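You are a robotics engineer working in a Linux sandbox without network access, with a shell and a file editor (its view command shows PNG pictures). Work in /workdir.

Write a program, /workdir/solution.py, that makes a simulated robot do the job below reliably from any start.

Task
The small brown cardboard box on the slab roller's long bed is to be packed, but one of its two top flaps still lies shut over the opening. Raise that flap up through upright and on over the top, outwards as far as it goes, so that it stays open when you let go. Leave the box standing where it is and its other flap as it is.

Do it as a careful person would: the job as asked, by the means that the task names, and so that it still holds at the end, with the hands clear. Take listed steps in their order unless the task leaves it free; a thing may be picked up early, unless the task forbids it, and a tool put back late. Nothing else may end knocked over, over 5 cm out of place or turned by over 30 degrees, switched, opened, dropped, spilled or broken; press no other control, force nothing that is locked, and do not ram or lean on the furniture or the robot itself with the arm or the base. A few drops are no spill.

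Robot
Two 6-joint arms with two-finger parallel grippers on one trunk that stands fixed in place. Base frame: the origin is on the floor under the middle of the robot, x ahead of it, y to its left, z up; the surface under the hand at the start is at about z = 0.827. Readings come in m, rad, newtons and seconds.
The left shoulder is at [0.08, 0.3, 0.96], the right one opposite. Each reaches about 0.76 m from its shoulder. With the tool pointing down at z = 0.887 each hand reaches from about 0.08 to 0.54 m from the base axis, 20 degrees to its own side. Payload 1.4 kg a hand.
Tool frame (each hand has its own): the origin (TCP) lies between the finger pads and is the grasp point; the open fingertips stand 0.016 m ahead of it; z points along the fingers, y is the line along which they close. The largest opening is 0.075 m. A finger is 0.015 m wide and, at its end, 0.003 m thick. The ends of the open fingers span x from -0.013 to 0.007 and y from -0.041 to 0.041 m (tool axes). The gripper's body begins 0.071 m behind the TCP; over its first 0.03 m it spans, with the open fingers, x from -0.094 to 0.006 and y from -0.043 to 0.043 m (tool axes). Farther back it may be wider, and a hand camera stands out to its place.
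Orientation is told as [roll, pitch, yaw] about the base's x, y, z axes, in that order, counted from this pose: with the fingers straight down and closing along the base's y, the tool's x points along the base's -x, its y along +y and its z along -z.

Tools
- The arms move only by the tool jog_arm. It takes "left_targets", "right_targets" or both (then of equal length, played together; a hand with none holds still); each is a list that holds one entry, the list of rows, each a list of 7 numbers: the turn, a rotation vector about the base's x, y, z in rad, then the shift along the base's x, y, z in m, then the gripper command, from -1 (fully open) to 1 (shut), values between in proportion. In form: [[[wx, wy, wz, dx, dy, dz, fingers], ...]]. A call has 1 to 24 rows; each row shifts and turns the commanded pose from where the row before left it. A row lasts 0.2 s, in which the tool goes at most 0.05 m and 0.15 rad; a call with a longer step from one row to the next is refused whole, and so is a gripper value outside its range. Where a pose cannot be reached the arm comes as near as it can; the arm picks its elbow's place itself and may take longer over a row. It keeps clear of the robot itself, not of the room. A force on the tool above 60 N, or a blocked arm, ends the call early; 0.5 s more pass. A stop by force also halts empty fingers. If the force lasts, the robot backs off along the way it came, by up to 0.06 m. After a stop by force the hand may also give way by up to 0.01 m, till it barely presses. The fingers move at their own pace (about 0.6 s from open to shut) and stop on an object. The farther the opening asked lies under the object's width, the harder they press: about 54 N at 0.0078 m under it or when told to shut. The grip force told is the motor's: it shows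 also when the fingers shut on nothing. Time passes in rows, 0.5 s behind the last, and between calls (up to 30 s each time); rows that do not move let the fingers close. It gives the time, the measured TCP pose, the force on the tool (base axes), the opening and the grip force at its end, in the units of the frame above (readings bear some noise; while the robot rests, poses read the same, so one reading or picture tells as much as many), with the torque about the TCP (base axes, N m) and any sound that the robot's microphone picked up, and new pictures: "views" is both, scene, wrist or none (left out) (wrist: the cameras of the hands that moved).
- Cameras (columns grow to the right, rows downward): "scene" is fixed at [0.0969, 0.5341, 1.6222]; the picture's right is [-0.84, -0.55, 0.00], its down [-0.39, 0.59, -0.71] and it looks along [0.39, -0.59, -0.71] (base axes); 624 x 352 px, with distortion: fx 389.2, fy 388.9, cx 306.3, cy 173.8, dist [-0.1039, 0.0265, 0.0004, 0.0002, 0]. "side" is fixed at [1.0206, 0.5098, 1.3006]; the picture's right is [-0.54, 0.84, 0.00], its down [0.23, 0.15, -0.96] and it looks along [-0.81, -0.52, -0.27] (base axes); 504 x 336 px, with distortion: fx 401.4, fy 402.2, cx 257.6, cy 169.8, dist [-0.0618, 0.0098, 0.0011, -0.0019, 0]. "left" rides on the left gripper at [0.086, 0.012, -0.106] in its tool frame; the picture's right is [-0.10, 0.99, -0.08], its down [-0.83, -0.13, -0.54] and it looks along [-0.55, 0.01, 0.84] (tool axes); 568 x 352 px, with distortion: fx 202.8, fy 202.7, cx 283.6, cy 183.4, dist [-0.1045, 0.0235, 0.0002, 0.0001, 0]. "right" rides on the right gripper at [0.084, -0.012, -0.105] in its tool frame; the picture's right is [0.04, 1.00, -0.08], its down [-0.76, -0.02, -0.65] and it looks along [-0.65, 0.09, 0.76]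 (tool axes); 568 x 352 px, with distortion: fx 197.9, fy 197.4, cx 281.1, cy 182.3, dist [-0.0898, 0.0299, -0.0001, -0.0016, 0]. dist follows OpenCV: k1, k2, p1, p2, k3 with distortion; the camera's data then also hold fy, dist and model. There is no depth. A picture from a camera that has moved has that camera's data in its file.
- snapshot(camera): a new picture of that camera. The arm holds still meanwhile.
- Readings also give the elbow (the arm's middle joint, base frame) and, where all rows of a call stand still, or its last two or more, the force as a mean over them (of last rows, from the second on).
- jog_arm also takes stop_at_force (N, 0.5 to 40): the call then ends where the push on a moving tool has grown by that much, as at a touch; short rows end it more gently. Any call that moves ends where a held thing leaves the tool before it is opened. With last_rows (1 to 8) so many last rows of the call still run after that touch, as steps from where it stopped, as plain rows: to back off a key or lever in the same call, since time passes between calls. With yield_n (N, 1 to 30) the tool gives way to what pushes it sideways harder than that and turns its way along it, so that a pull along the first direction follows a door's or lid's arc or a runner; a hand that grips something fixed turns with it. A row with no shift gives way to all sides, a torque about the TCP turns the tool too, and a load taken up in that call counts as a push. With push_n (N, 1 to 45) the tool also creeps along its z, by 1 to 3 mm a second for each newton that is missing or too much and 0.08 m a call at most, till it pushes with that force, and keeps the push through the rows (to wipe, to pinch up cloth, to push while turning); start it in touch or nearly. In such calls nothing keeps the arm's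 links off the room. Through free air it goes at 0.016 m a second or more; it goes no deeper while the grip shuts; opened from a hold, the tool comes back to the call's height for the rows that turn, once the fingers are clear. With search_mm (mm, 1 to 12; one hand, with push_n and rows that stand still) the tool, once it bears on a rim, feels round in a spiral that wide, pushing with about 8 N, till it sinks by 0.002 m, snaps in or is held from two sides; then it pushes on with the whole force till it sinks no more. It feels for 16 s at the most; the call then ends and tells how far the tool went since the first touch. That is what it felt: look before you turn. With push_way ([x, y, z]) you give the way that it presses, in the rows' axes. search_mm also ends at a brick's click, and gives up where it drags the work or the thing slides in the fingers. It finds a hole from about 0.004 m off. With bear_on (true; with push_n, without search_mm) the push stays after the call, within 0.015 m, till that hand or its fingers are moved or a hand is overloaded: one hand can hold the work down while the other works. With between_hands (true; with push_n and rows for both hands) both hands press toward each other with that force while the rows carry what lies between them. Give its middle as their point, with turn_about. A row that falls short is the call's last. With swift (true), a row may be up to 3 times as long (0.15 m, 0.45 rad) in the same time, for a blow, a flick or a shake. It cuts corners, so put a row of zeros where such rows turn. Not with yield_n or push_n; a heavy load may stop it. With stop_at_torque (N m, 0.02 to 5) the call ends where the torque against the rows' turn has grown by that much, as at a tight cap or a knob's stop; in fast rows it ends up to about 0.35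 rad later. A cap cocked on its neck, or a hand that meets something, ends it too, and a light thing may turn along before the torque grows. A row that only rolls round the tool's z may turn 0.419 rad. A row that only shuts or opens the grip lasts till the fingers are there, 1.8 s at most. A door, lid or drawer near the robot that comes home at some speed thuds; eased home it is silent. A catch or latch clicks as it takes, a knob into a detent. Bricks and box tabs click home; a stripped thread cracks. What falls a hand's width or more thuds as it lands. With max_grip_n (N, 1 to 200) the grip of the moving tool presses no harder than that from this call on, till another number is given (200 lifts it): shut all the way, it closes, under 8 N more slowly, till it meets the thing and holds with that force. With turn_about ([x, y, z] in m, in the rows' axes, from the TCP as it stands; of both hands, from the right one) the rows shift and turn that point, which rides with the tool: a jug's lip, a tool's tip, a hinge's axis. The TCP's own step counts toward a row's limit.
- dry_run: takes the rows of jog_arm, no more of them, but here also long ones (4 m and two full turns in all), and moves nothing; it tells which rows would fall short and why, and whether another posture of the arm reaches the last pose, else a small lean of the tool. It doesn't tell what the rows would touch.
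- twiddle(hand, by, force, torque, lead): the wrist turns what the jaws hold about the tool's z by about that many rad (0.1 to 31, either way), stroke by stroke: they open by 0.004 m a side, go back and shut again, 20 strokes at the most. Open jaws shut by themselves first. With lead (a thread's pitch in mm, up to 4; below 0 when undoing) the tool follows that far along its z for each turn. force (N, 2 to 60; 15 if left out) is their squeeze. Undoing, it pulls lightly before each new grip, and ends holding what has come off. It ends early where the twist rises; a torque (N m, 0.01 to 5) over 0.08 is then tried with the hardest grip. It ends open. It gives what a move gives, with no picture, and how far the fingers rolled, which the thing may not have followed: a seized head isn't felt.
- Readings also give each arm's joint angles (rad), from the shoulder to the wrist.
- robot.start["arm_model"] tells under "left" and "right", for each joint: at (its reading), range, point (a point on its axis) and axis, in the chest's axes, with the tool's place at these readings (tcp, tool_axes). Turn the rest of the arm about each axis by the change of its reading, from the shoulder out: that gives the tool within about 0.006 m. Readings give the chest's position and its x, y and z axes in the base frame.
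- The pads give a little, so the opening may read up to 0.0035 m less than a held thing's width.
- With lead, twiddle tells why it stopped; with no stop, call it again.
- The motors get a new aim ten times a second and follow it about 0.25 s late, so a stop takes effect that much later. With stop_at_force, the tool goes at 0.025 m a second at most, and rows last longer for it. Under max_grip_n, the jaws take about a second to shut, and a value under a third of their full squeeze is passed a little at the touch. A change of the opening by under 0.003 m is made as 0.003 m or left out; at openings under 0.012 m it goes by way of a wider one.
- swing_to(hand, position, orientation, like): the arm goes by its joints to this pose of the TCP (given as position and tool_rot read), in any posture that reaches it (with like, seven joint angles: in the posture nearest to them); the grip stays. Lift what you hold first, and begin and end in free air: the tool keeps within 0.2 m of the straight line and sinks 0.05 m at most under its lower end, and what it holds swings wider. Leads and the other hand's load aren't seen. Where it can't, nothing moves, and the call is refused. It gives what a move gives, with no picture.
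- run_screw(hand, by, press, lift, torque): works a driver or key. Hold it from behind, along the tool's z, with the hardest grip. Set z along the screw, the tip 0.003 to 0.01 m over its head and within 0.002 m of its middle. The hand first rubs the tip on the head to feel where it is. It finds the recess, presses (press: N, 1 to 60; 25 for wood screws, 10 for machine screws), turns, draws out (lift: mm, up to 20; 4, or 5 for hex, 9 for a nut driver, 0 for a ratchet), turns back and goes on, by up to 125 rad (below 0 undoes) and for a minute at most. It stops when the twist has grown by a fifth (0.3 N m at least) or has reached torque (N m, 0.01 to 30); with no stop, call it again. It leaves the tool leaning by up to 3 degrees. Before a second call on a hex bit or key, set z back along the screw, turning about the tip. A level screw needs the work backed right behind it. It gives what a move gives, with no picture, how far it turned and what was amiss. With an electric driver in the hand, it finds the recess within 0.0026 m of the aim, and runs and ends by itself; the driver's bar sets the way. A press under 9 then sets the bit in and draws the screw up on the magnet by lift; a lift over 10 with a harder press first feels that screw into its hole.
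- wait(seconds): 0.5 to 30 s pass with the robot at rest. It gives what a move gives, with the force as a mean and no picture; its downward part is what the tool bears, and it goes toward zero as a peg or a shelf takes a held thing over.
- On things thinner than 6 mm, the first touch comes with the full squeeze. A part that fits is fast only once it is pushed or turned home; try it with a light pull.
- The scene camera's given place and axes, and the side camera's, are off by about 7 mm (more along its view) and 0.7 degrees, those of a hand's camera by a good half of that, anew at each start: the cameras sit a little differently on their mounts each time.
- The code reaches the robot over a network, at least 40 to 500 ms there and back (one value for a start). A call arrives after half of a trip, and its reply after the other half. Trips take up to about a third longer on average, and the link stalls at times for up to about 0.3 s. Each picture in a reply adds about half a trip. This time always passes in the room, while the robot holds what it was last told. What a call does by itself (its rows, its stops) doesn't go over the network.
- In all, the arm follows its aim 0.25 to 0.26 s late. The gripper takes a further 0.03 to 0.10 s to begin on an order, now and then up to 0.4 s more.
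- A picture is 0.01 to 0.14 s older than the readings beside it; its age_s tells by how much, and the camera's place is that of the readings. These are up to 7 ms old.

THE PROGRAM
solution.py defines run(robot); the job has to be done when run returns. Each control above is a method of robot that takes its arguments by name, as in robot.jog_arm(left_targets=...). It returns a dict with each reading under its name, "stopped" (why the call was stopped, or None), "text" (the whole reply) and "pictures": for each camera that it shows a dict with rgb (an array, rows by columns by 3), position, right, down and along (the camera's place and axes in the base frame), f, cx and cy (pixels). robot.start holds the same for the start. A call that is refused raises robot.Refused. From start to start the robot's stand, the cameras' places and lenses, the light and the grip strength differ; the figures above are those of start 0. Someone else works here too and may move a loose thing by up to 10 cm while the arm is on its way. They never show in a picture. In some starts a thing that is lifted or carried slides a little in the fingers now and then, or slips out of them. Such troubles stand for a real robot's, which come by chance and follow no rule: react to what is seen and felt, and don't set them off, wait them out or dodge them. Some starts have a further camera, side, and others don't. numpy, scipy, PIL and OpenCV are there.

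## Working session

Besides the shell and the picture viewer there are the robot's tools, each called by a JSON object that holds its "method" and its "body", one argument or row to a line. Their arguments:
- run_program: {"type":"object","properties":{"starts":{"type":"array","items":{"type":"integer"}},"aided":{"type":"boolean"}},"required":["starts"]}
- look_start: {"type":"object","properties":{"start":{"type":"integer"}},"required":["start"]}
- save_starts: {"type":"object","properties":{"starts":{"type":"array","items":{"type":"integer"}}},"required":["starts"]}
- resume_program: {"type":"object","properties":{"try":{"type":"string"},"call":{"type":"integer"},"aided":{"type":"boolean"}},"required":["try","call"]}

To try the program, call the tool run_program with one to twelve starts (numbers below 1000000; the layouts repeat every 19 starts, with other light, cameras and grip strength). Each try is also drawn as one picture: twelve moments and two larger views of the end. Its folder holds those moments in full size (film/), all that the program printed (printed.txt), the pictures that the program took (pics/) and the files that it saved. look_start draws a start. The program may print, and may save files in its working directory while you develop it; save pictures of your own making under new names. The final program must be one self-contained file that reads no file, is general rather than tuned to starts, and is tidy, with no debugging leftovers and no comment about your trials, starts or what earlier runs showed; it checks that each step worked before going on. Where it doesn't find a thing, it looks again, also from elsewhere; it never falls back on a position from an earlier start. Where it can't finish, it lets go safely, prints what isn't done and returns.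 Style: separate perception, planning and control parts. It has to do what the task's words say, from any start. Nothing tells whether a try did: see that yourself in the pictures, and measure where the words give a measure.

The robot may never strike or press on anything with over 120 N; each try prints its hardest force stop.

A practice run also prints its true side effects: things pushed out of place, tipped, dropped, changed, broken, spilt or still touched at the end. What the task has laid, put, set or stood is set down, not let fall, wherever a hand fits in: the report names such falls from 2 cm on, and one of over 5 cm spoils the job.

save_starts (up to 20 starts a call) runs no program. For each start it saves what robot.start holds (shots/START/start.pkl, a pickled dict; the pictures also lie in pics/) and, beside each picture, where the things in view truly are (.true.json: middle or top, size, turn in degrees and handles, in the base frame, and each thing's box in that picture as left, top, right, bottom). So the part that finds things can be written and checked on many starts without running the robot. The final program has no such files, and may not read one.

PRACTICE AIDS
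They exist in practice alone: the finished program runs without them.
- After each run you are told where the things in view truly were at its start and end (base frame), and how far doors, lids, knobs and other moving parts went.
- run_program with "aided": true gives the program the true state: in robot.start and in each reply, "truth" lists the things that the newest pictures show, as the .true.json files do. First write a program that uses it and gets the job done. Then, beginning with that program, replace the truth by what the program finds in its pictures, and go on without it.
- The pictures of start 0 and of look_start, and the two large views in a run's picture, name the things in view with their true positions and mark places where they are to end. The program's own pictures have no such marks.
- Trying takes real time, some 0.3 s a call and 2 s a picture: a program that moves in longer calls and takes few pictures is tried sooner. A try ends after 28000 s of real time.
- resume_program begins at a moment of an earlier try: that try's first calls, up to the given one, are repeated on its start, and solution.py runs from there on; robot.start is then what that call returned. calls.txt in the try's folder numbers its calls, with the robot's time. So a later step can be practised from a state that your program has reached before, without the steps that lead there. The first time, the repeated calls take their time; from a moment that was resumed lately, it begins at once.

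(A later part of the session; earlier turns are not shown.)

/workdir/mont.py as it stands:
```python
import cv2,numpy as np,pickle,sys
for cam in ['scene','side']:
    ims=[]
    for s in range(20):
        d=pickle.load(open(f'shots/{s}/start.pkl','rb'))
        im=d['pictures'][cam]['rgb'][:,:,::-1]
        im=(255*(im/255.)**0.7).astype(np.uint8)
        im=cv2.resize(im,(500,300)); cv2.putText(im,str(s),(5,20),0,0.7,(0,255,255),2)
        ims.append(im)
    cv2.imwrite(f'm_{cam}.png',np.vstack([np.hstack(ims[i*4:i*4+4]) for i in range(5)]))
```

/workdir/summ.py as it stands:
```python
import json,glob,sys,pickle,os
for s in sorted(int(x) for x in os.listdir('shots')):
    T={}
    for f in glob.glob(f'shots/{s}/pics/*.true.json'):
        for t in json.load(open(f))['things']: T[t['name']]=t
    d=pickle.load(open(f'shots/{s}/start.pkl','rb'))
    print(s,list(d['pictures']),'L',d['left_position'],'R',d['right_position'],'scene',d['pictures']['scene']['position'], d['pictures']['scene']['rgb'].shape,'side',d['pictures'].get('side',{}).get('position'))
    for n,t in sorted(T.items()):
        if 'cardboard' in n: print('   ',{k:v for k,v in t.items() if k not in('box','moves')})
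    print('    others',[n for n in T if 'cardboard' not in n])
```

View /workdir/m_scene.png

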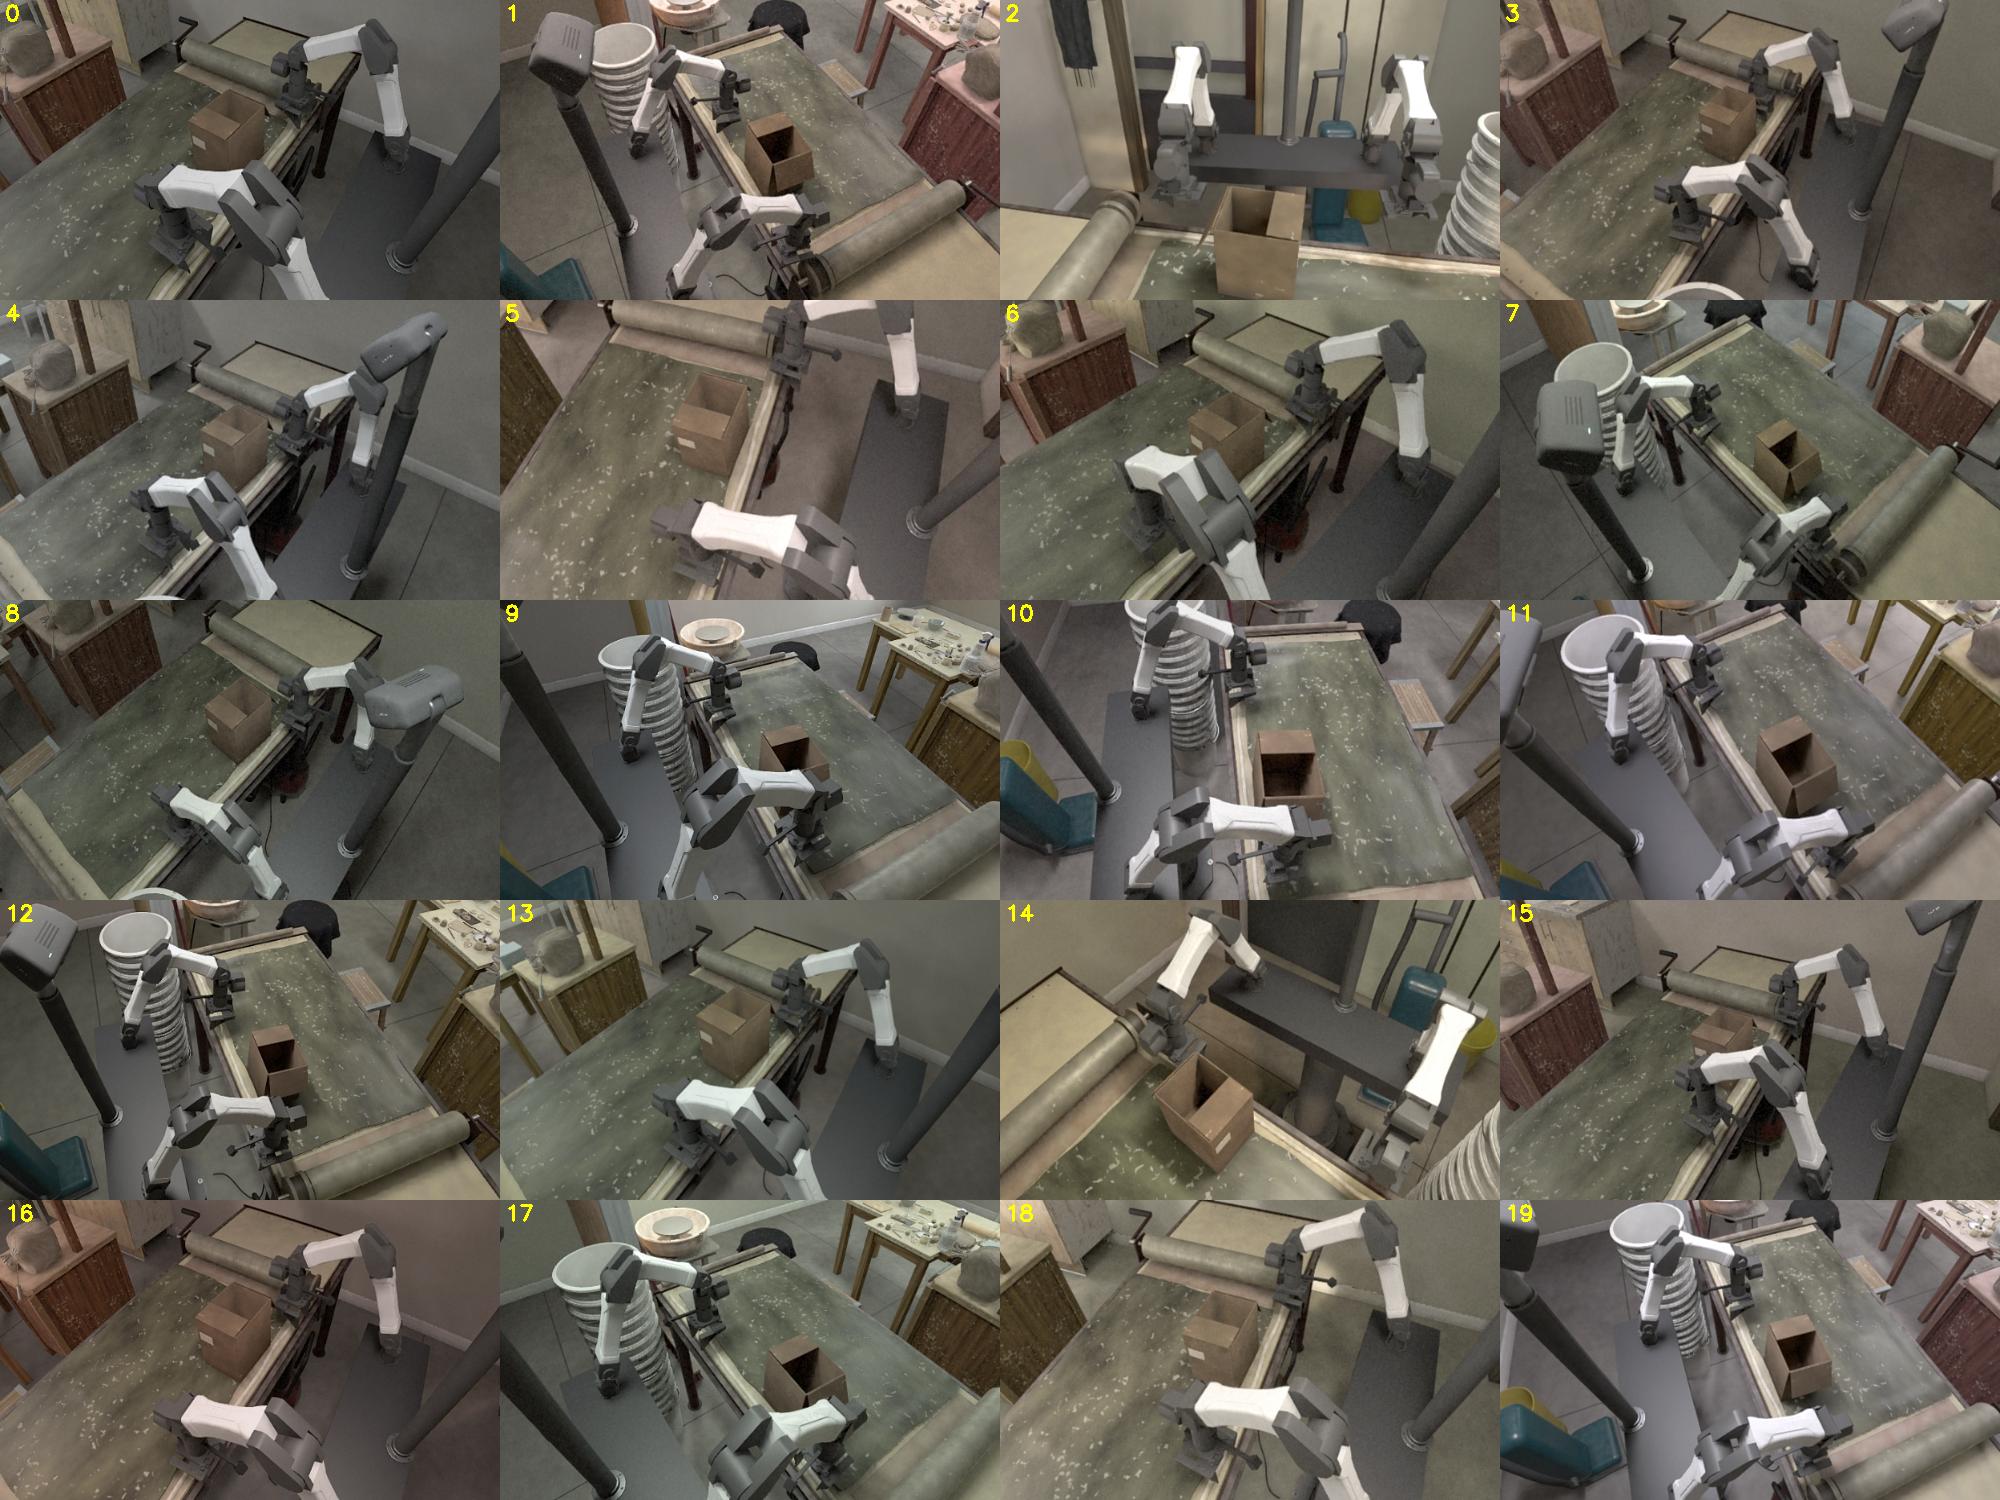

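View /workdir/m_side.png

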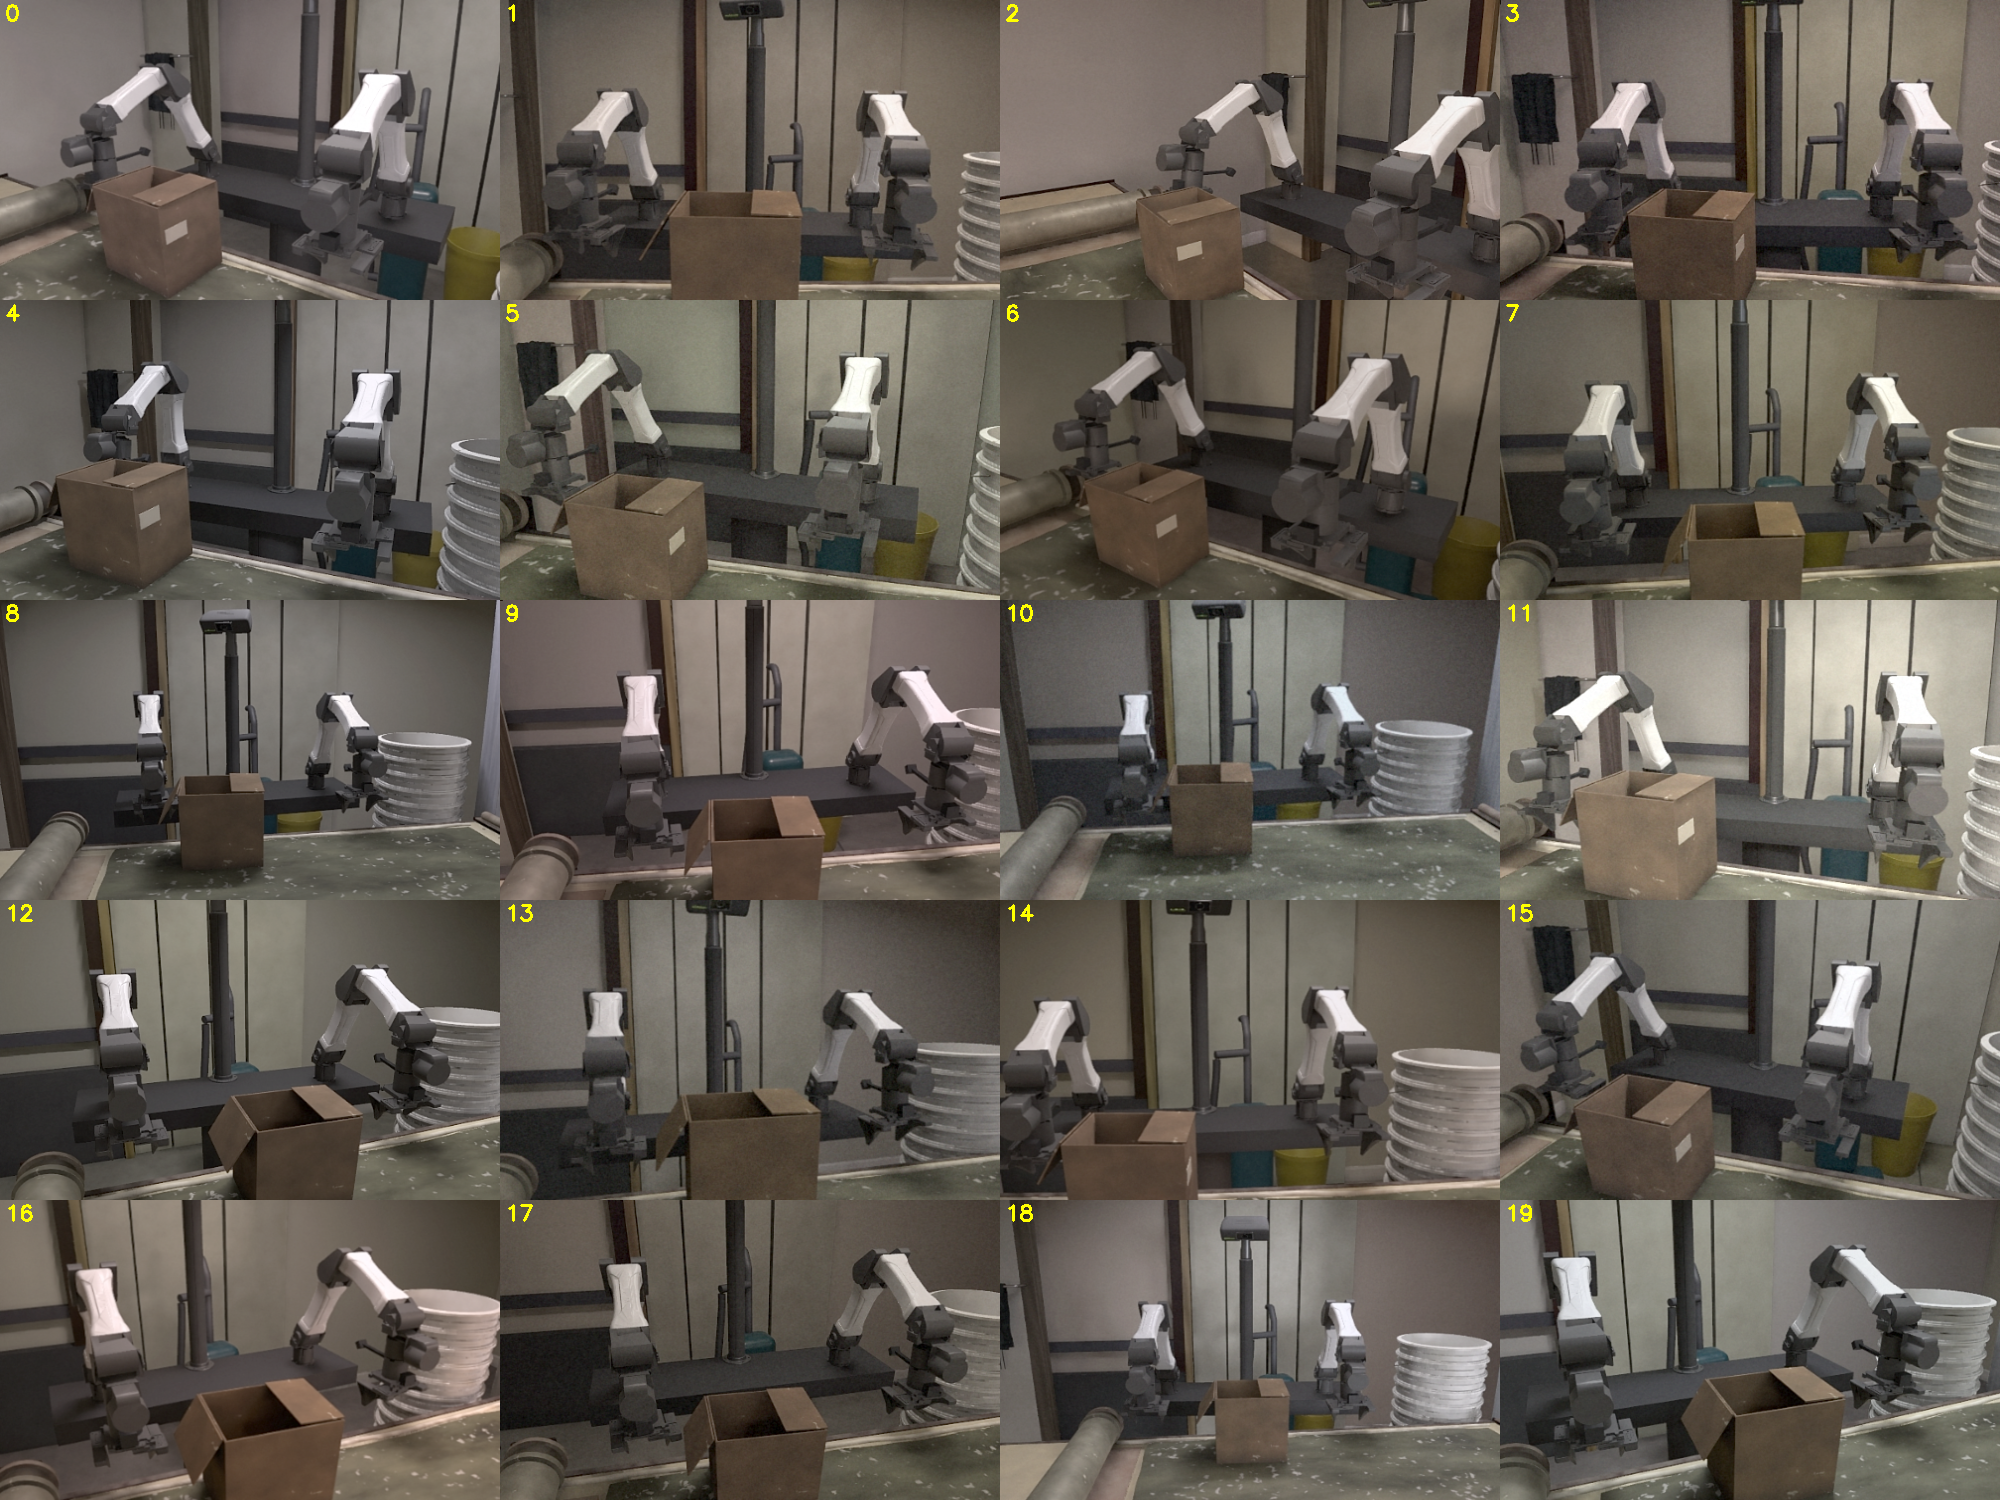

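```bash
cd /workdir; cat > crop.py <<'E'
import cv2,numpy as np,pickle,sys,json
ims=[]
for s,cam in [(2,'scene'),(14,'scene'),(5,'scene'),(10,'scene'),(11,'side'),(19,'side'),(1,'side'),(14,'side'),(11,'scene')]:
    d=pickle.load(open(f'shots/{s}/start.pkl','rb'))
    t=[t for t in json.load(open(f'shots/{s}/pics/000_{cam}.true.json'))['things'] if t['name']=='small cardboard box'][0]
    l,tp,r,b=t['box']; cx,cy=(l+r)//2,(tp+b)//2; h=int(max(r-l,b-tp)*0.65)
    im=cv2.copyMakeBorder(d['pictures'][cam]['rgb'][:,:,::-1],200,200,200,200,0)[200+cy-h:200+cy+h,200+cx-h:200+cx+h]
    im=(255*(im/255.)**0.6).astype(np.uint8)
    ims.append(cv2.resize(im,(500,500),interpolation=cv2.INTER_CUBIC))
cv2.imwrite('m.png',np.vstack([np.hstack(ims[i*3:i*3+3]) for i in range(3)]))
E
python crop.py
```

```text
(no output)
```

View /workdir/m.png

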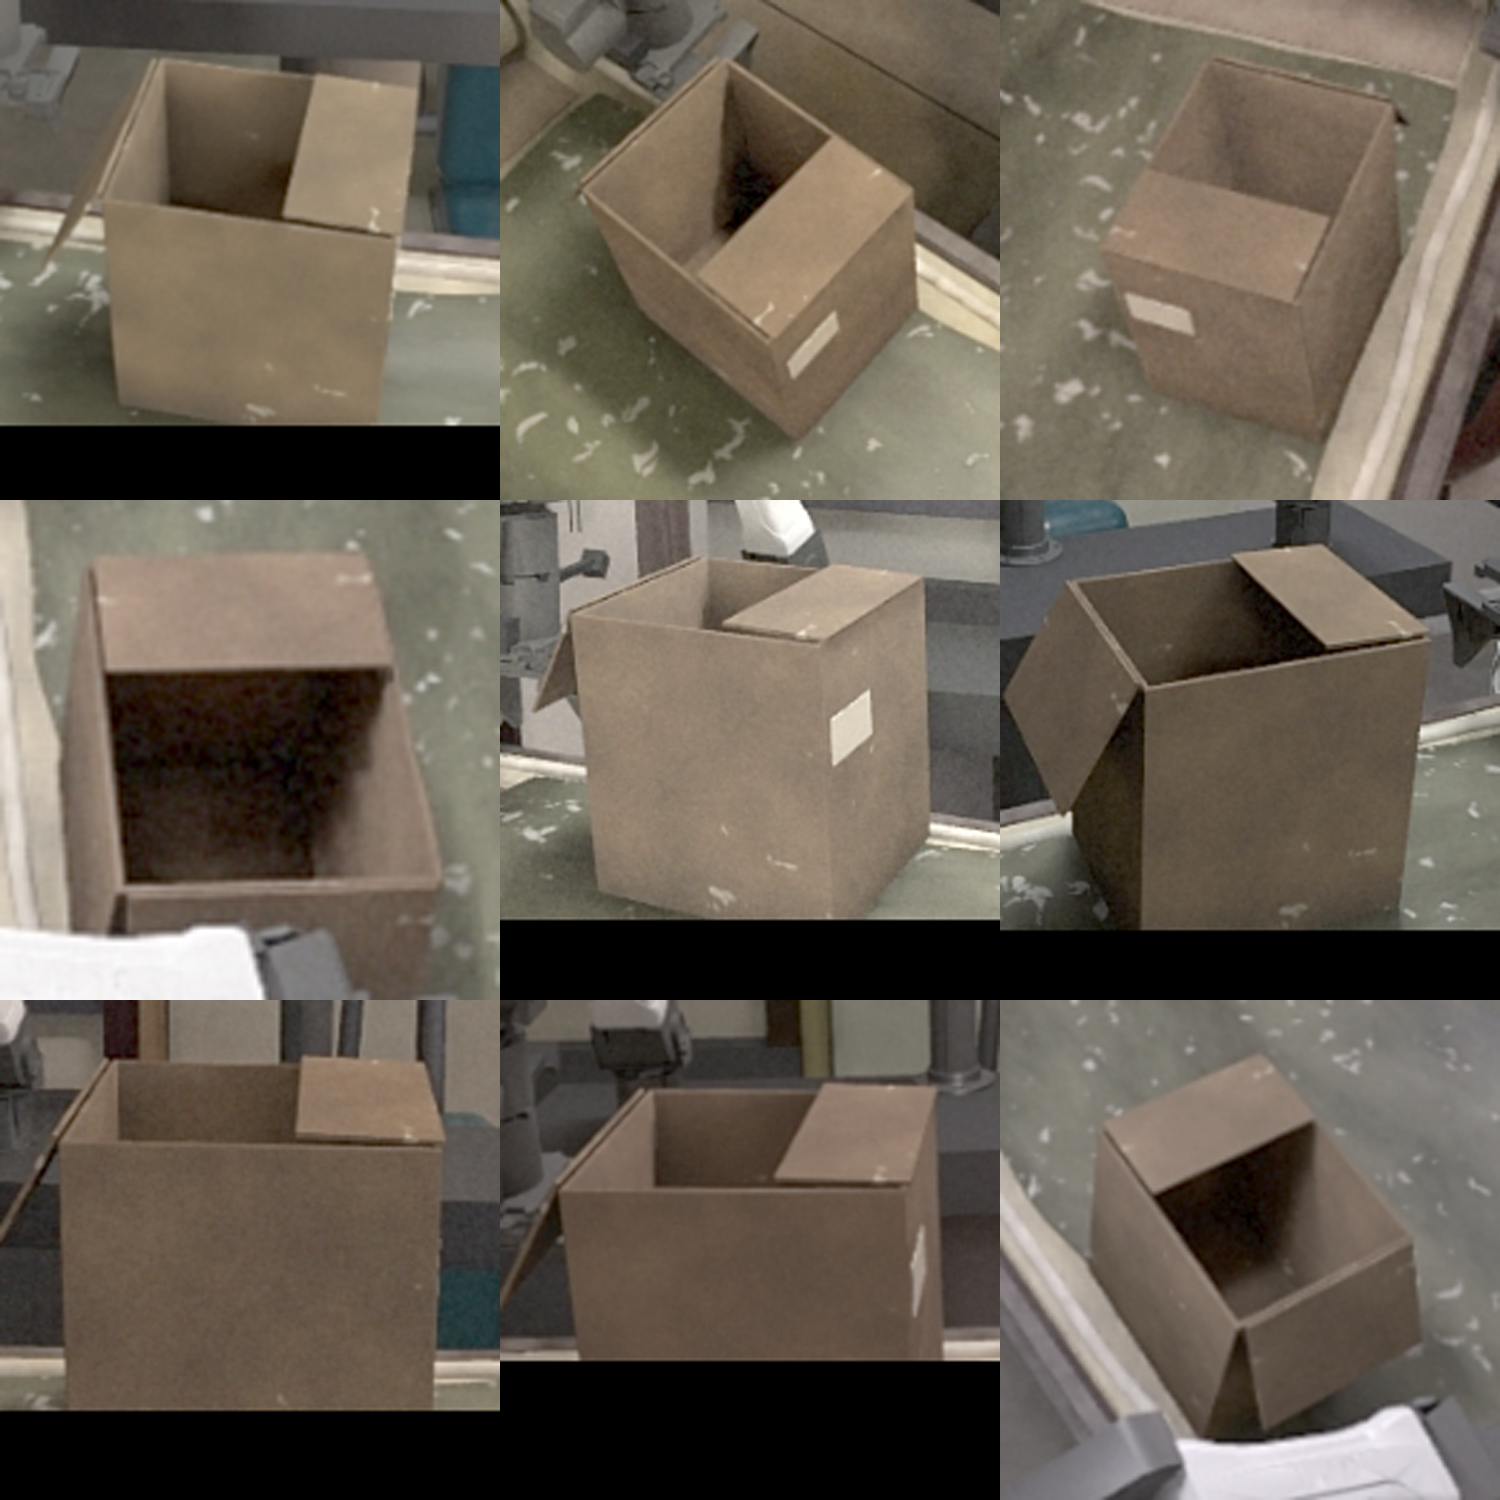

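```bash
mkdir -p /workdir/dev; cd /workdir; mv summ.py mont.py crop.py dev/; cat > dev/kin.py <<'E'
import numpy as np, pickle
from scipy.spatial.transform import Rotation as Rot
class Kin:
    def __init__(s,m,chest):
        use=[i for i,a in enumerate(m['axis']) if np.linalg.norm(a)>0.5]
        s.use=use
        s.at=np.array(m['at'])[use]; s.rng=np.array(m['range'])[use]
        s.pt=np.array(m['point'])[use]+chest; ax=np.array(m['axis'])[use]; s.ax=ax/np.linalg.norm(ax,axis=1)[:,None]
        s.tcp=np.array(m['tcp'])+chest; s.R0=Rot.from_matrix(np.array(m['tool_axes']).T).as_matrix()
    def fk(s,q):
        R=np.eye(3);t=np.zeros(3);P=[];A=[]
        Rs=Rot.from_rotvec(s.ax*(q-s.at)[:,None]).as_matrix()
        for p,a,Ri in zip(s.pt,s.ax,Rs):
            P.append(R@p+t);A.append(R@a)
            t=R@(p-Ri@p)+t;R=R@Ri
        return R@s.tcp+t,R@s.R0,np.array(P),np.array(A)
    def ik(s,p,R,q=None,margin=0.05):
        q=s.at.copy() if q is None else q.copy()
        for i in range(80):
            pp,RR,P,A=s.fk(q)
            e=np.r_[p-pp,0.2*Rot.from_matrix(R@RR.T).as_rotvec()]
            if np.linalg.norm(e)<2e-4:break
            J=np.vstack([np.cross(A,pp-P).T,0.2*A.T])
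            dq=J.T@np.linalg.solve(J@J.T+1e-4*np.eye(6),e)
            dq*=min(1,0.3/np.abs(dq).max())
            q=np.clip(q+dq,s.rng[:,0]+margin,s.rng[:,1]-margin)
        return q,np.linalg.norm(e)
DOWN=np.diag([-1.,1,-1])
def ori(yaw,tilt,roll):
    # tilt from straight down toward heading yaw; roll about tool z
    return Rot.from_euler('ZY',[yaw,-tilt],degrees=True).as_matrix()@DOWN@Rot.from_euler('z',roll,degrees=True).as_matrix()
if __name__=='__main__':
    d=pickle.load(open('shots/0/start.pkl','rb'))
    for hand,pts in [('right',[(0.5,-0.12,1.02),(0.54,0.0,1.01),(0.58,0.05,1.01),(0.62,0.12,1.01),(0.66,0.05,1.01)]),('left',[(0.5,0.0,1.0),(0.54,0.12,1.0),(0.6,0.06,1.0),(0.55,-0.1,1.0),(0.68,0.05,1.0)])]:
        k=Kin(d['arm_model'][hand],np.array(d['chest position']))
        for p in pts:
            print(hand,p)
            for tilt in range(10,100,10):
                print('  tilt',tilt,' '.join(('%4d'%yaw if k.ik(np.array(p),ori(yaw,tilt,0))[1]<1e-3 else '   .') for yaw in (range(-15,106,15) if hand=='right' else range(15,-106,-15))))
E
python dev/kin.py
```

```text
right (0.5, -0.12, 1.02)
  tilt 10    .    .    .    .    .    .    .    .    .
  tilt 20    .    .    .    .    .    .    .    .    .
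  tilt 30  -15    0   15   30   45   60   75    .    .
  tilt 40  -15    0   15   30   45   60   75    .    .
  tilt 50  -15    0   15   30   45   60   75   90    .
  tilt 60  -15    0   15   30   45   60   75   90    .
  tilt 70  -15    0   15   30   45   60   75   90    .
  tilt 80  -15    0   15   30   45   60   75   90    .
  tilt 90  -15    0   15   30   45   60   75    .    .
right (0.54, 0.0, 1.01)
  tilt 10    .    .    .    .    .    .    .    .    .
  tilt 20    .    .    .    .    .    .    .    .    .
  tilt 30    .    .    .    .    .    .    .    .    .
  tilt 40    .    .   15   30   45   60    .    .    .
  tilt 50  -15    0   15   30   45   60   75    .    .
  tilt 60  -15    0   15   30   45   60   75   90    .
  tilt 70  -15    0   15   30   45   60   75   90    .
  tilt 80  -15    0   15   30   45   60   75   90    .
  tilt 90  -15    0   15   30   45   60   75   90    .
right (0.58, 0.05, 1.01)
  tilt 10    .    .    .    .    .    .    .    .    .
  tilt 20    .    .    .    .    .    .    .    .    .
  tilt 30    .    .    .    .    .    .    .    .    .
  tilt 40    .    .    .    .    .    .    .    .    .
  tilt 50    .    .    .   30   45    .    .    .    .
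  tilt 60    .    0   15   30   45   60   75    .    .
  tilt 70  -15    0   15   30   45   60   75    .    .
  tilt 80  -15    0   15   30   45   60   75   90    .
  tilt 90  -15    0   15   30   45   60   75   90    .
right (0.62, 0.12, 1.01)
  tilt 10    .    .    .    .    .    .    .    .    .
  tilt 20    .    .    .    .    .    .    .    .    .
  tilt 30    .    .    .    .    .    .    .    .    .
  tilt 40    .    .    .    .    .    .    .    .    .
  tilt 50    .    .    .    .    .    .    .    .    .
  tilt 60    .    .    .    .    .    .    .    .    .
  tilt 70    .    .   15   30   45   60    .    .    .
  tilt 80    .    0   15   30   45   60   75    .    .
  tilt 90    .    0   15   30   45   60   75    .    .
right (0.66, 0.05, 1.01)
  tilt 10    .    .    .    .    .    .    .    .    .
  tilt 20    .    .    .    .    .    .    .    .    .
  tilt 30    .    .    .    .    .    .    .    .    .
  tilt 40    .    .    .    .    .    .    .    .    .
  tilt 50    .    .    .    .    .    .    .    .    .
  tilt 60    .    .    .    .    .    .    .    .    .
  tilt 70    .    .   15   30   45    .    .    .    .
  tilt 80    .    0   15   30   45   60    .    .    .
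  tilt 90  -15    0   15   30   45   60   75    .    .
left (0.5, 0.0, 1.0)
  tilt 10    .    .    .    .    .    .    .    .    .
  tilt 20    .    .    .    .    .    .    .    .    .
  tilt 30    .    .  -15  -30  -45  -60    .    .    .
  tilt 40   15    0  -15  -30  -45  -60  -75    .    .
  tilt 50   15    0  -15  -30  -45  -60  -75  -90    .
  tilt 60   15    0  -15  -30  -45  -60  -75  -90    .
  tilt 70   15    0  -15  -30  -45  -60  -75  -90    .
  tilt 80   15    0  -15  -30  -45  -60  -75  -90 -105
  tilt 90   15    0  -15  -30  -45  -60  -75  -90    .
left (0.54, 0.12, 1.0)
  tilt 10    .    .    .    .    .    .    .    .    .
  tilt 20    .    .    .    .    .    .    .    .    .
  tilt 30   15    0  -15  -30  -45  -60    .    .    .
  tilt 40   15    0  -15  -30  -45  -60  -75    .    .
  tilt 50   15    0  -15  -30  -45  -60  -75    .    .
  tilt 60   15    0  -15  -30  -45  -60  -75  -90    .
  tilt 70   15    0  -15  -30  -45  -60  -75  -90    .
  tilt 80   15    0  -15  -30  -45  -60  -75  -90    .
  tilt 90   15    0  -15  -30  -45  -60  -75    .    .
left (0.6, 0.06, 1.0)
  tilt 10    .    .    .    .    .    .    .    .    .
  tilt 20    .    .    .    .    .    .    .    .    .
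  tilt 30    .    .    .    .    .    .    .    .    .
  tilt 40    .    .  -15  -30    .    .    .    .    .
  tilt 50   15    0  -15  -30  -45  -60    .    .    .
  tilt 60   15    0  -15  -30  -45  -60  -75    .    .
  tilt 70   15    0  -15  -30  -45  -60  -75    .    .
  tilt 80   15    0  -15  -30  -45  -60  -75  -90    .
  tilt 90   15    0  -15  -30  -45  -60  -75  -90    .
left (0.55, -0.1, 1.0)
  tilt 10    .    .    .    .    .    .    .    .    .
  tilt 20    .    .    .    .    .    .    .    .    .
  tilt 30    .    .    .    .    .    .    .    .    .
  tilt 40    .    .    .    .    .    .    .    .    .
  tilt 50    .    .    .  -30  -45    .    .    .    .
  tilt 60    .    0  -15  -30  -45  -60  -75    .    .
  tilt 70    .    0  -15  -30  -45  -60  -75  -90    .
  tilt 80   15    0  -15  -30  -45  -60  -75  -90    .
  tilt 90   15    0  -15  -30  -45  -60  -75  -90 -105
left (0.68, 0.05, 1.0)
  tilt 10    .    .    .    .    .    .    .    .    .
  tilt 20    .    .    .    .    .    .    .    .    .
  tilt 30    .    .    .    .    .    .    .    .    .
  tilt 40    .    .    .    .    .    .    .    .    .
  tilt 50    .    .    .    .    .    .    .    .    .
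  tilt 60    .    0  -15  -30  -45    .    .    .    .
  tilt 70   15    0  -15  -30  -45  -60    .    .    .
  tilt 80   15    0  -15  -30  -45  -60    .    .    .
  tilt 90   15    0  -15  -30  -45  -60  -75    .    .
```

```bash
cd /workdir; cat > dev/lib.py <<'E'
import numpy as np, pickle
from scipy.spatial.transform import Rotation as Rot
DOWN=np.diag([-1.,1,-1])
def ori(yaw,tilt,roll):
    return Rot.from_euler('ZY',[yaw,-tilt],degrees=True).as_matrix()@DOWN@Rot.from_euler('z',roll,degrees=True).as_matrix()
np.set_printoptions(precision=4,suppress=True,linewidth=200)
LOG=[]
class Bot:
    def __init__(s,robot):
        s.r=robot; s.last=robot.start; s.grip={'left':-1,'right':-1}
        s.cmd={h:s.pose(h) for h in s.grip}
        LOG.append(('start',robot.start))
    def pose(s,h):
        return np.array(s.last[h+'_position']),Rot.from_euler('xyz',s.last[h+'_tool_rot']).as_matrix()@DOWN
    def rows(s,h,way,step=0.04,rstep=0.13):
        p,R=s.cmd[h]; rows=[]
        for p2,R2 in way:
            p2=np.array(p2,float)
            w=Rot.from_matrix(R2@R.T).as_rotvec(); d=p2-p
            n=max(1,int(np.ceil(max(np.linalg.norm(d)/step,np.linalg.norm(w)/rstep))))
            rows+=[[*(w/n),*(d/n),s.grip[h]]]*n
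            p,R=p2,R2
        s.cmd[h]=(p,R)
        return [[float(x) for x in r] for r in rows]
    def go(s,tag,step=0.04,views=None,kw={},**ways):
        rows={h:s.rows(h,w,step) for h,w in ways.items()}
        n=max(len(r) for r in rows.values())
        for h in rows: rows[h]+=[[0,0,0,0,0,0,s.grip[h]]]*(n-len(rows[h]))
        for i in range(0,n,24):
            a={h+'_targets':[r[i:i+24]] for h,r in rows.items()}
            if views and i+24>=n: a['views']=views
            s.last=s.r.jog_arm(**a,**kw)
            if s.last['stopped']: print('STOP',s.last['stopped'])
        LOG.append((tag,s.last))
        for h in ways:
            p,R=s.pose(h)
            print(tag,h,'t',s.last['clock'],'p',p,'err',p-s.cmd[h][0],'rot',np.degrees(Rot.from_matrix(R@s.cmd[h][1].T).as_rotvec()).round(1),'F',s.last[h+'_contact_force'])
        s.truth()
        return s.last
    def snap(s,cam,tag=''):
        r=s.r.snapshot(camera=cam); LOG.append((tag,r)); return r
    def truth(s,r=None):
        r=r or s.last
        if r.get('truth'):
            T=r['truth']; T=T['things'] if isinstance(T,dict) else T
            T={t['name']:t for t in T}
            print('     TRUE',[(n[-10:],t.get('now'),t['centre'],t.get('yaw'),t.get('tilt')) for n,t in T.items() if 'cardboard' in n])
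            return T
def save():
    pickle.dump(LOG,open('log.pkl','wb'))
E
cat > dev/e1.py <<'E'
def run(robot):
    b=Bot(robot)
    print(robot.start['truth'])
    up={h:[(b.cmd[h][0]+[-0.02,0,0.25],b.cmd[h][1])] for h in b.cmd}
    r=b.go('up',**up)
    print(r['text']); print(r.keys())
    r=b.go('still',left=[b.cmd['left']],right=[b.cmd['right']])
    r=b.go('still',left=[b.cmd['left']],right=[b.cmd['right']])
    b.grip={'left':1,'right':1}
    r=b.go('look',views='both',left=[((0.42,0.20,1.22),ori(-30,40,0))],right=[((0.42,-0.20,1.22),ori(30,40,0))])
    print(r['text']); print(r.keys(),r['pictures'].keys())
    r=b.snap('side'); print(r['text'],r.keys())
    r=b.go('look2',views='both',left=[((0.48,0.15,1.16),ori(-55,65,-90))],right=[((0.48,-0.12,1.16),ori(55,65,90))])
    r=b.go('look3',views='both',left=[((0.48,0.15,1.2),ori(-55,65,0)),((0.48,0.15,1.16),ori(-55,65,90))],right=[((0.48,-0.12,1.2),ori(55,65,0)),((0.48,-0.12,1.16),ori(55,65,-90))])
    print(robot.dry_run(right_targets=[[[0,0,0,0.1,0,0,1],[0,0,0,0.3,0,0,1]]]))
    save()
E
cat dev/lib.py dev/e1.py > solution.py
```

```text
(no output)
```

{"method": "run_program", "body": {
  "starts": [2],
  "aided": true
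}}

```text
start 2: the program ran to its end; ended at 17 s after 9 calls; force stops 0; side effects: none; picture: runs/002_start2/film.png
truly, at the start (base frame, m): cardboard box right flap middle [0.597, -0.023, 1.025], turned to -88.0 degrees (shut -88.0, open 165.0); cardboard box left flap middle [0.574, -0.187, 0.987], turned to 150.5 degrees (shut -88.0, open 165.0); small cardboard box middle [0.585, -0.078, 0.928], turned 83.0 degrees; hardboard shim middle [0.785, -0.437, 0.825], turned 85.0 degrees; slab roller crank middle [0.767, -0.503, 0.885], turned to -0.0 degrees (shut 0.0, open 1260.0); slab roller carriage middle [0.758, -0.523, 0.791], slid to -0.0 (shut 0.0, open 1.1)
truly, at the end (base frame, m): cardboard box right flap middle [0.597, -0.023, 1.025], turned to -88.0 degrees (shut -88.0, open 165.0); cardboard box left flap middle [0.574, -0.187, 0.987], turned to 150.5 degrees (shut -88.0, open 165.0); small cardboard box middle [0.585, -0.078, 0.928], turned 83.0 degrees; slab roller mat middle [0.834, 0.136, 0.828], its own corners [[1.099, -0.404, 0.829], [1.185, 0.62, 0.833], [0.577, 0.676, 0.829], [0.491, -0.348, 0.83]], 100% lying open
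truly, parts that move: cardboard box right flap turns from -88 (shut) to 165 (open) degrees: -88 at the start, -88 to -88 on the way, -88 at the end; cardboard box left flap turns from -88 (shut) to 165 (open) degrees: 150.5 at the start, 150.5 to 150.5 on the way, 150.5 at the end; slab roller crank turns from 0 (shut) to 1260 (open) degrees: -0 at the start, -0 to -0 on the way, -0 at the end; slab roller carriage slides from 0 (shut) to 1100 (open) mm: -0 at the start, -0 to -0 on the way, -0 at the end
ft_gripper_force', 'left_joint angles', 'left_elbow', 'right_position', 'right_tool_rot', 'right_contact_force', 'right_moment', 'right_gripper_width', 'right_gripper_force', 'right_joint angles', 'right_elbow', "left joints allow a turn about the tool's z of", "right joints allow a turn about the tool's z of", 'chest position', 'chest axes', 'truth', 'pictures']) dict_keys(['scene', 'right', 'left'])
taken dict_keys(['stopped', 'text', 'taken', 'truth', 'pictures'])
look2 left t 9.2 p [0.49   0.1508 1.0372] err [ 0.01    0.0008 -0.1228] rot [ 0.5 -0.8  0.1] F [1.8, -1.3, 2.4]
look2 right t 9.2 p [ 0.4897 -0.1203  1.0402] err [ 0.0097 -0.0003 -0.1198] rot [-0.2 -0.7 -0. ] F [-2.8, -1.2, -0.3]
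     TRUE [('right flap', -88.0, [0.597, -0.023, 1.025], None, None), (' left flap', 150.5, [0.574, -0.187, 0.987], None, None), ('dboard box', None, [0.585, -0.078, 0.928], 83.0, 3)]
look3 left t 16.3 p [0.4906 0.1507 1.0305] err [ 0.0106  0.0007 -0.1295] rot [ 0.2  0.8 -0. ] F [4.4, -0.1, 0.9]
look3 right t 16.3 p [ 0.4909 -0.12    1.0339] err [ 0.0109  0.     -0.1261] rot [-0.1  0.7 -0.2] F [3.4, 0.9, 1.2]
     TRUE [('right flap', -88.0, [0.597, -0.023, 1.025], None, None), (' left flap', 150.5, [0.574, -0.187, 0.987], None, None), ('dboard box', None, [0.585, -0.078, 0.928], 83.0, 3)]
{'stopped': None, 'text': 'right hand would fall short: row 2 (row 2: the arm is stretched; short by 0.152 m and 0.0 rad; no clear posture reaches the last pose from here)', 'right hand would fall short': 'row 2 (row 2: the arm is stretched; short by 0.152 m and 0.0 rad; no clear posture reaches the last pose from here)', 'truth': [{'name': 'cardboard box right flap', 'centre': [0.597, -0.023, 1.025], 'moves': 'turns', 'axis': [-0.99, 0.13, 0.05], 'pivot': [0.601, 0.011, 1.024], 'now': -88.0, 'shut_open': [-88.0, 165.0]}, {'name': 'cardboard box left flap', 'centre': [0.574, -0.187, 0.987], 'moves': 'turns', 'axis': [0.99, -0.13, -0.05], 'pivot': [0.578, -0.167, 1.024], 'now': 150.5, 'shut_open': [-88.0, 165.0]}, {'name': 'small cardboard box', 'centre': [0.585, -0.078, 0.928], 'size': [0.175, 0.142, 0.189], 'yaw': 83.0, 'tilt': 3, 'foot_top_z': [0.83, 1.026]}, {'name': 'slab roller mat', 'centre': [0.834, 0.136, 0.828], 'corners': [[0.577, 0.676, 0.829], [0.491, -0.348, 0.83], [1.099, -0.404, 0.829], [1.185, 0.62, 0.833]], 'top_z': 0.835, 'own_corners': [[1.099, -0.404, 0.829], [1.185, 0.62, 0.833], [0.577, 0.676, 0.829], [0.491, -0.348, 0.83]], 'lies_open': 1.0}], 'pictures': {}}
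```

```bash
cd /workdir/runs/002_start2; ls -R . | head -50; cat calls.txt | cut -c1-300; cut -c1-400 printed.txt
```

```text
.:
calls.txt
film
film.png
log.pkl
pics
printed.txt
solution.py

./film:
00_0s.png
01_0s.png
02_6s.png
03_6s.png
04_9s.png
05_9s.png
06_15s.png
07_15s.png
08_16s.png
09_16s.png
10_17s.png
11_17s.png

./pics:
000_left.json
000_left.png
000_right.json
000_right.png
000_scene.json
000_scene.png
000_side.json
000_side.png
004_left.json
004_left.png
004_right.json
004_right.png
004_scene.json
004_scene.png
005_side.json
005_side.png
006_left.json
006_left.png
006_right.json
006_right.png
006_scene.json
006_scene.png
009_left.json
009_left.png
009_right.json
009_right.png
1 1.5 s jog_arm
2 2.4 s jog_arm
3 3.4 s jog_arm
4 5.5 s jog_arm
5 6.2 s snapshot
6 9.2 s jog_arm
7 15.2 s jog_arm
8 16.3 s jog_arm
9 16.9 s dry_run
[{'name': 'cardboard box right flap', 'centre': [0.597, -0.023, 1.025], 'moves': 'turns', 'axis': [-0.99, 0.13, 0.05], 'pivot': [0.601, 0.011, 1.024], 'now': -88.0, 'shut_open': [-88.0, 165.0]}, {'name': 'cardboard box left flap', 'centre': [0.574, -0.187, 0.987], 'moves': 'turns', 'axis': [0.99, -0.13, -0.05], 'pivot': [0.578, -0.167, 1.024], 'now': 150.5, 'shut_open': [-88.0, 165.0]}, {'name': '
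up left t 1.5 p [0.3876 0.3004 1.012 ] err [ 0.0093  0.0003 -0.13  ] rot [0.1 0.5 0. ] F [-3.9, -0.5, -3.2]
up right t 1.5 p [ 0.3879 -0.2998  1.007 ] err [ 0.0089 -0.0001 -0.1284] rot [0.1 0.7 0.1] F [-1.0, -0.8, -2.2]
     TRUE [('right flap', -88.0, [0.597, -0.023, 1.025], None, None), (' left flap', 150.5, [0.574, -0.187, 0.987], None, None), ('dboard box', None, [0.585, -0.078, 0.928], 83.0, 3)]
clock: 1.5
left_position: [0.3876, 0.3004, 1.012]
left_tool_rot: [0.008, 0.002, -0.007]
left_contact_force: [-3.9, -0.5, -3.2]
left_moment: [-0.02, -0.03, 0.02]
left_gripper_width: 0.0749
left_gripper_force: 0.2
left_joint angles: [0.003, 0.408, 0.0, 1.203, 1.532, 1.58, -0.003]
left_elbow: [0.185, 0.3, 1.2019]
left hand out of reach, approached as far as the arm can: row 4 (row 4: joint 4 at its end (1 is at the shoulder); short by 0.02 m and 0.0 rad)
right_position: [0.3879, -0.2998, 1.007]
right_tool_rot: [0.009, 0.017, 0.004]
right_contact_force: [-1.0, -0.8, -2.2]
right_moment: [0.01, -0.05, 0.0]
right_gripper_width: 0.0749
right_gripper_force: 0.1
right_joint angles: [-0.002, 0.421, 0.0, 1.208, 1.531, 1.562, -0.007]
right_elbow: [0.1879, -0.3001, 1.201]
right hand out of reach, approached as far as the arm can: row 4 (row 4: joint 4 at its end (1 is at the shoulder); short by 0.016 m and 0.0 rad)
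left joints allow a turn about the tool's z of: [2.094, -2.094]
right joints allow a turn about the tool's z of: [2.094, -2.094]
chest position: [-0.0001, 0.0001, 0.96]
chest axes: [[1.0, 0.0, 0.0], [0.0, 1.0, 0.0], [0.0, 0.0, 1.0]]
dict_keys(['stopped', 'text', 'clock', 'left_position', 'left_tool_rot', 'left_contact_force', 'left_moment', 'left_gripper_width', 'left_gripper_force', 'left_joint angles', 'left_elbow', 'left hand out of reach, approached as far as the arm can', 'right_position', 'right_tool_rot', 'right_contact_force', 'right_moment', 'right_gripper_width', 'right_gripper_force', 'right_joint angles', 'right_e
still left t 2.4 p [0.3876 0.3004 1.0121] err [ 0.0093  0.0003 -0.1299] rot [0.1 0.5 0. ] F [-2.5, -0.3, -1.9]
still right t 2.4 p [ 0.3879 -0.2998  1.007 ] err [ 0.0089 -0.0001 -0.1284] rot [0.1 0.7 0.1] F [-0.3, -0.4, -1.7]
     TRUE [('right flap', -88.0, [0.597, -0.023, 1.025], None, None), (' left flap', 150.5, [0.574, -0.187, 0.987], None, None), ('dboard box', None, [0.585, -0.078, 0.928], 83.0, 3)]
still left t 3.4 p [0.3876 0.3004 1.0121] err [ 0.0093  0.0003 -0.1299] rot [0.1 0.5 0. ] F [-2.3, -0.4, -2.6]
still right t 3.4 p [ 0.3879 -0.2998  1.007 ] err [ 0.0089 -0.0001 -0.1284] rot [0.1 0.7 0.1] F [-1.8, -0.3, -1.9]
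     TRUE [('right flap', -88.0, [0.597, -0.023, 1.025], None, None), (' left flap', 150.5, [0.574, -0.187, 0.987], None, None), ('dboard box', None, [0.585, -0.078, 0.928], 83.0, 3)]
look left t 5.5 p [0.4293 0.2024 1.0903] err [ 0.0093  0.0024 -0.1297] rot [0.3 0.6 0.7] F [1.8, 0.7, -0.2]
look right t 5.5 p [ 0.4298 -0.2017  1.0946] err [ 0.0098 -0.0017 -0.1254] rot [ 0.1  0.7 -0.7] F [-0.3, -0.2, -0.2]
     TRUE [('right flap', -88.0, [0.597, -0.023, 1.025], None, None), (' left flap', 150.5, [0.574, -0.187, 0.987], None, None), ('dboard box', None, [0.585, -0.078, 0.928], 83.0, 3)]
clock: 5.5
left_position: [0.4293, 0.2024, 1.0903]
left_tool_rot: [-0.002, -0.686, -0.51]
left_contact_force: [1.8, 0.7, -0.2]
left_moment: [0.04, 0.01, 0.0]
left_gripper_width: 0.0
left_gripper_force: 43.1
left_joint angles: [0.201, 0.035, 0.0, 1.449, 0.997, 1.375, -0.241]
left_elbow: [0.089, 0.2939, 1.2241]
right_position: [0.4298, -0.2017, 1.0946]
right_tool_rot: [0.009, -0.689, 0.506]
right_contact_force: [-0.3, -0.2, -0.2]
right_moment: [0.02, -0.01, 0.01]
right_gripper_width: 0.0
right_gripper_force: 40.5
right_joint angles: [0.199, 0.042, 0.0, 1.422, 1.012, 1.368, -0.241]
right_elbow: [0.0909, -0.2939, 1.2241]
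left joints allow a turn about the tool's z of: [1.745, -2.443]
right joints allow a turn about the tool's z of: [2.443, -1.745]
chest position: [-0.0001, 0.0001, 0.96]
chest axes: [[1.0, 0.0, 0.0], [0.0, 1.0, 0.0], [0.0, 0.0, 1.0]]
dict_keys(['stopped', 'text', 'clock', 'left_position', 'left_tool_rot', 'left_contact_force', 'left_moment', 'left_gripper_width', 'left_gripper_force', 'left_joint angles', 'left_elbow', 'right_position', 'right_tool_rot', 'right_contact_force', 'right_moment', 'right_gripper_width', 'right_gripper_force', 'right_joint angles', 'right_elbow', "left joints allow a turn about the tool's z of", "ri
taken dict_keys(['stopped', 'text', 'taken', 'truth', 'pictures'])
look2 left t 9.2 p [0.49   0.1508 1.0372] err [ 0.01    0.0008 -0.1228] rot [ 0.5 -0.8  0.1] F [1.8, -1.3, 2.4]
look2 right t 9.2 p [ 0.4897 -0.1203  1.0402] err [ 0.0097 -0.0003 -0.1198] rot [-0.2 -0.7 -0. ] F [-2.8, -1.2, -0.3]
     TRUE [('right flap', -88.0, [0.597, -0.023, 1.025], None, None), (' left flap', 150.5, [0.574, -0.187, 0.987], None, None), ('dboard box', None, [0.585, -0.078, 0.928], 83.0, 3)]
look3 left t 16.3 p [0.4906 0.1507 1.0305] err [ 0.0106  0.0007 -0.1295] rot [ 0.2  0.8 -0. ] F [4.4, -0.1, 0.9]
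look3 right t 16.3 p [ 0.4909 -0.12    1.0339] err [ 0.0109  0.     -0.1261] rot [-0.1  0.7 -0.2] F [3.4, 0.9, 1.2]
     TRUE [('right flap', -88.0, [0.597, -0.023, 1.025], None, None), (' left flap', 150.5, [0.574, -0.187, 0.987], None, None), ('dboard box', None, [0.585, -0.078, 0.928], 83.0, 3)]
{'stopped': None, 'text': 'right hand would fall short: row 2 (row 2: the arm is stretched; short by 0.152 m and 0.0 rad; no clear posture reaches the last pose from here)', 'right hand would fall short': 'row 2 (row 2: the arm is stretched; short by 0.152 m and 0.0 rad; no clear posture reaches the last pose from here)', 'truth': [{'name': 'cardboard box right flap', 'centre': [0.597, -0.023, 1.0
```

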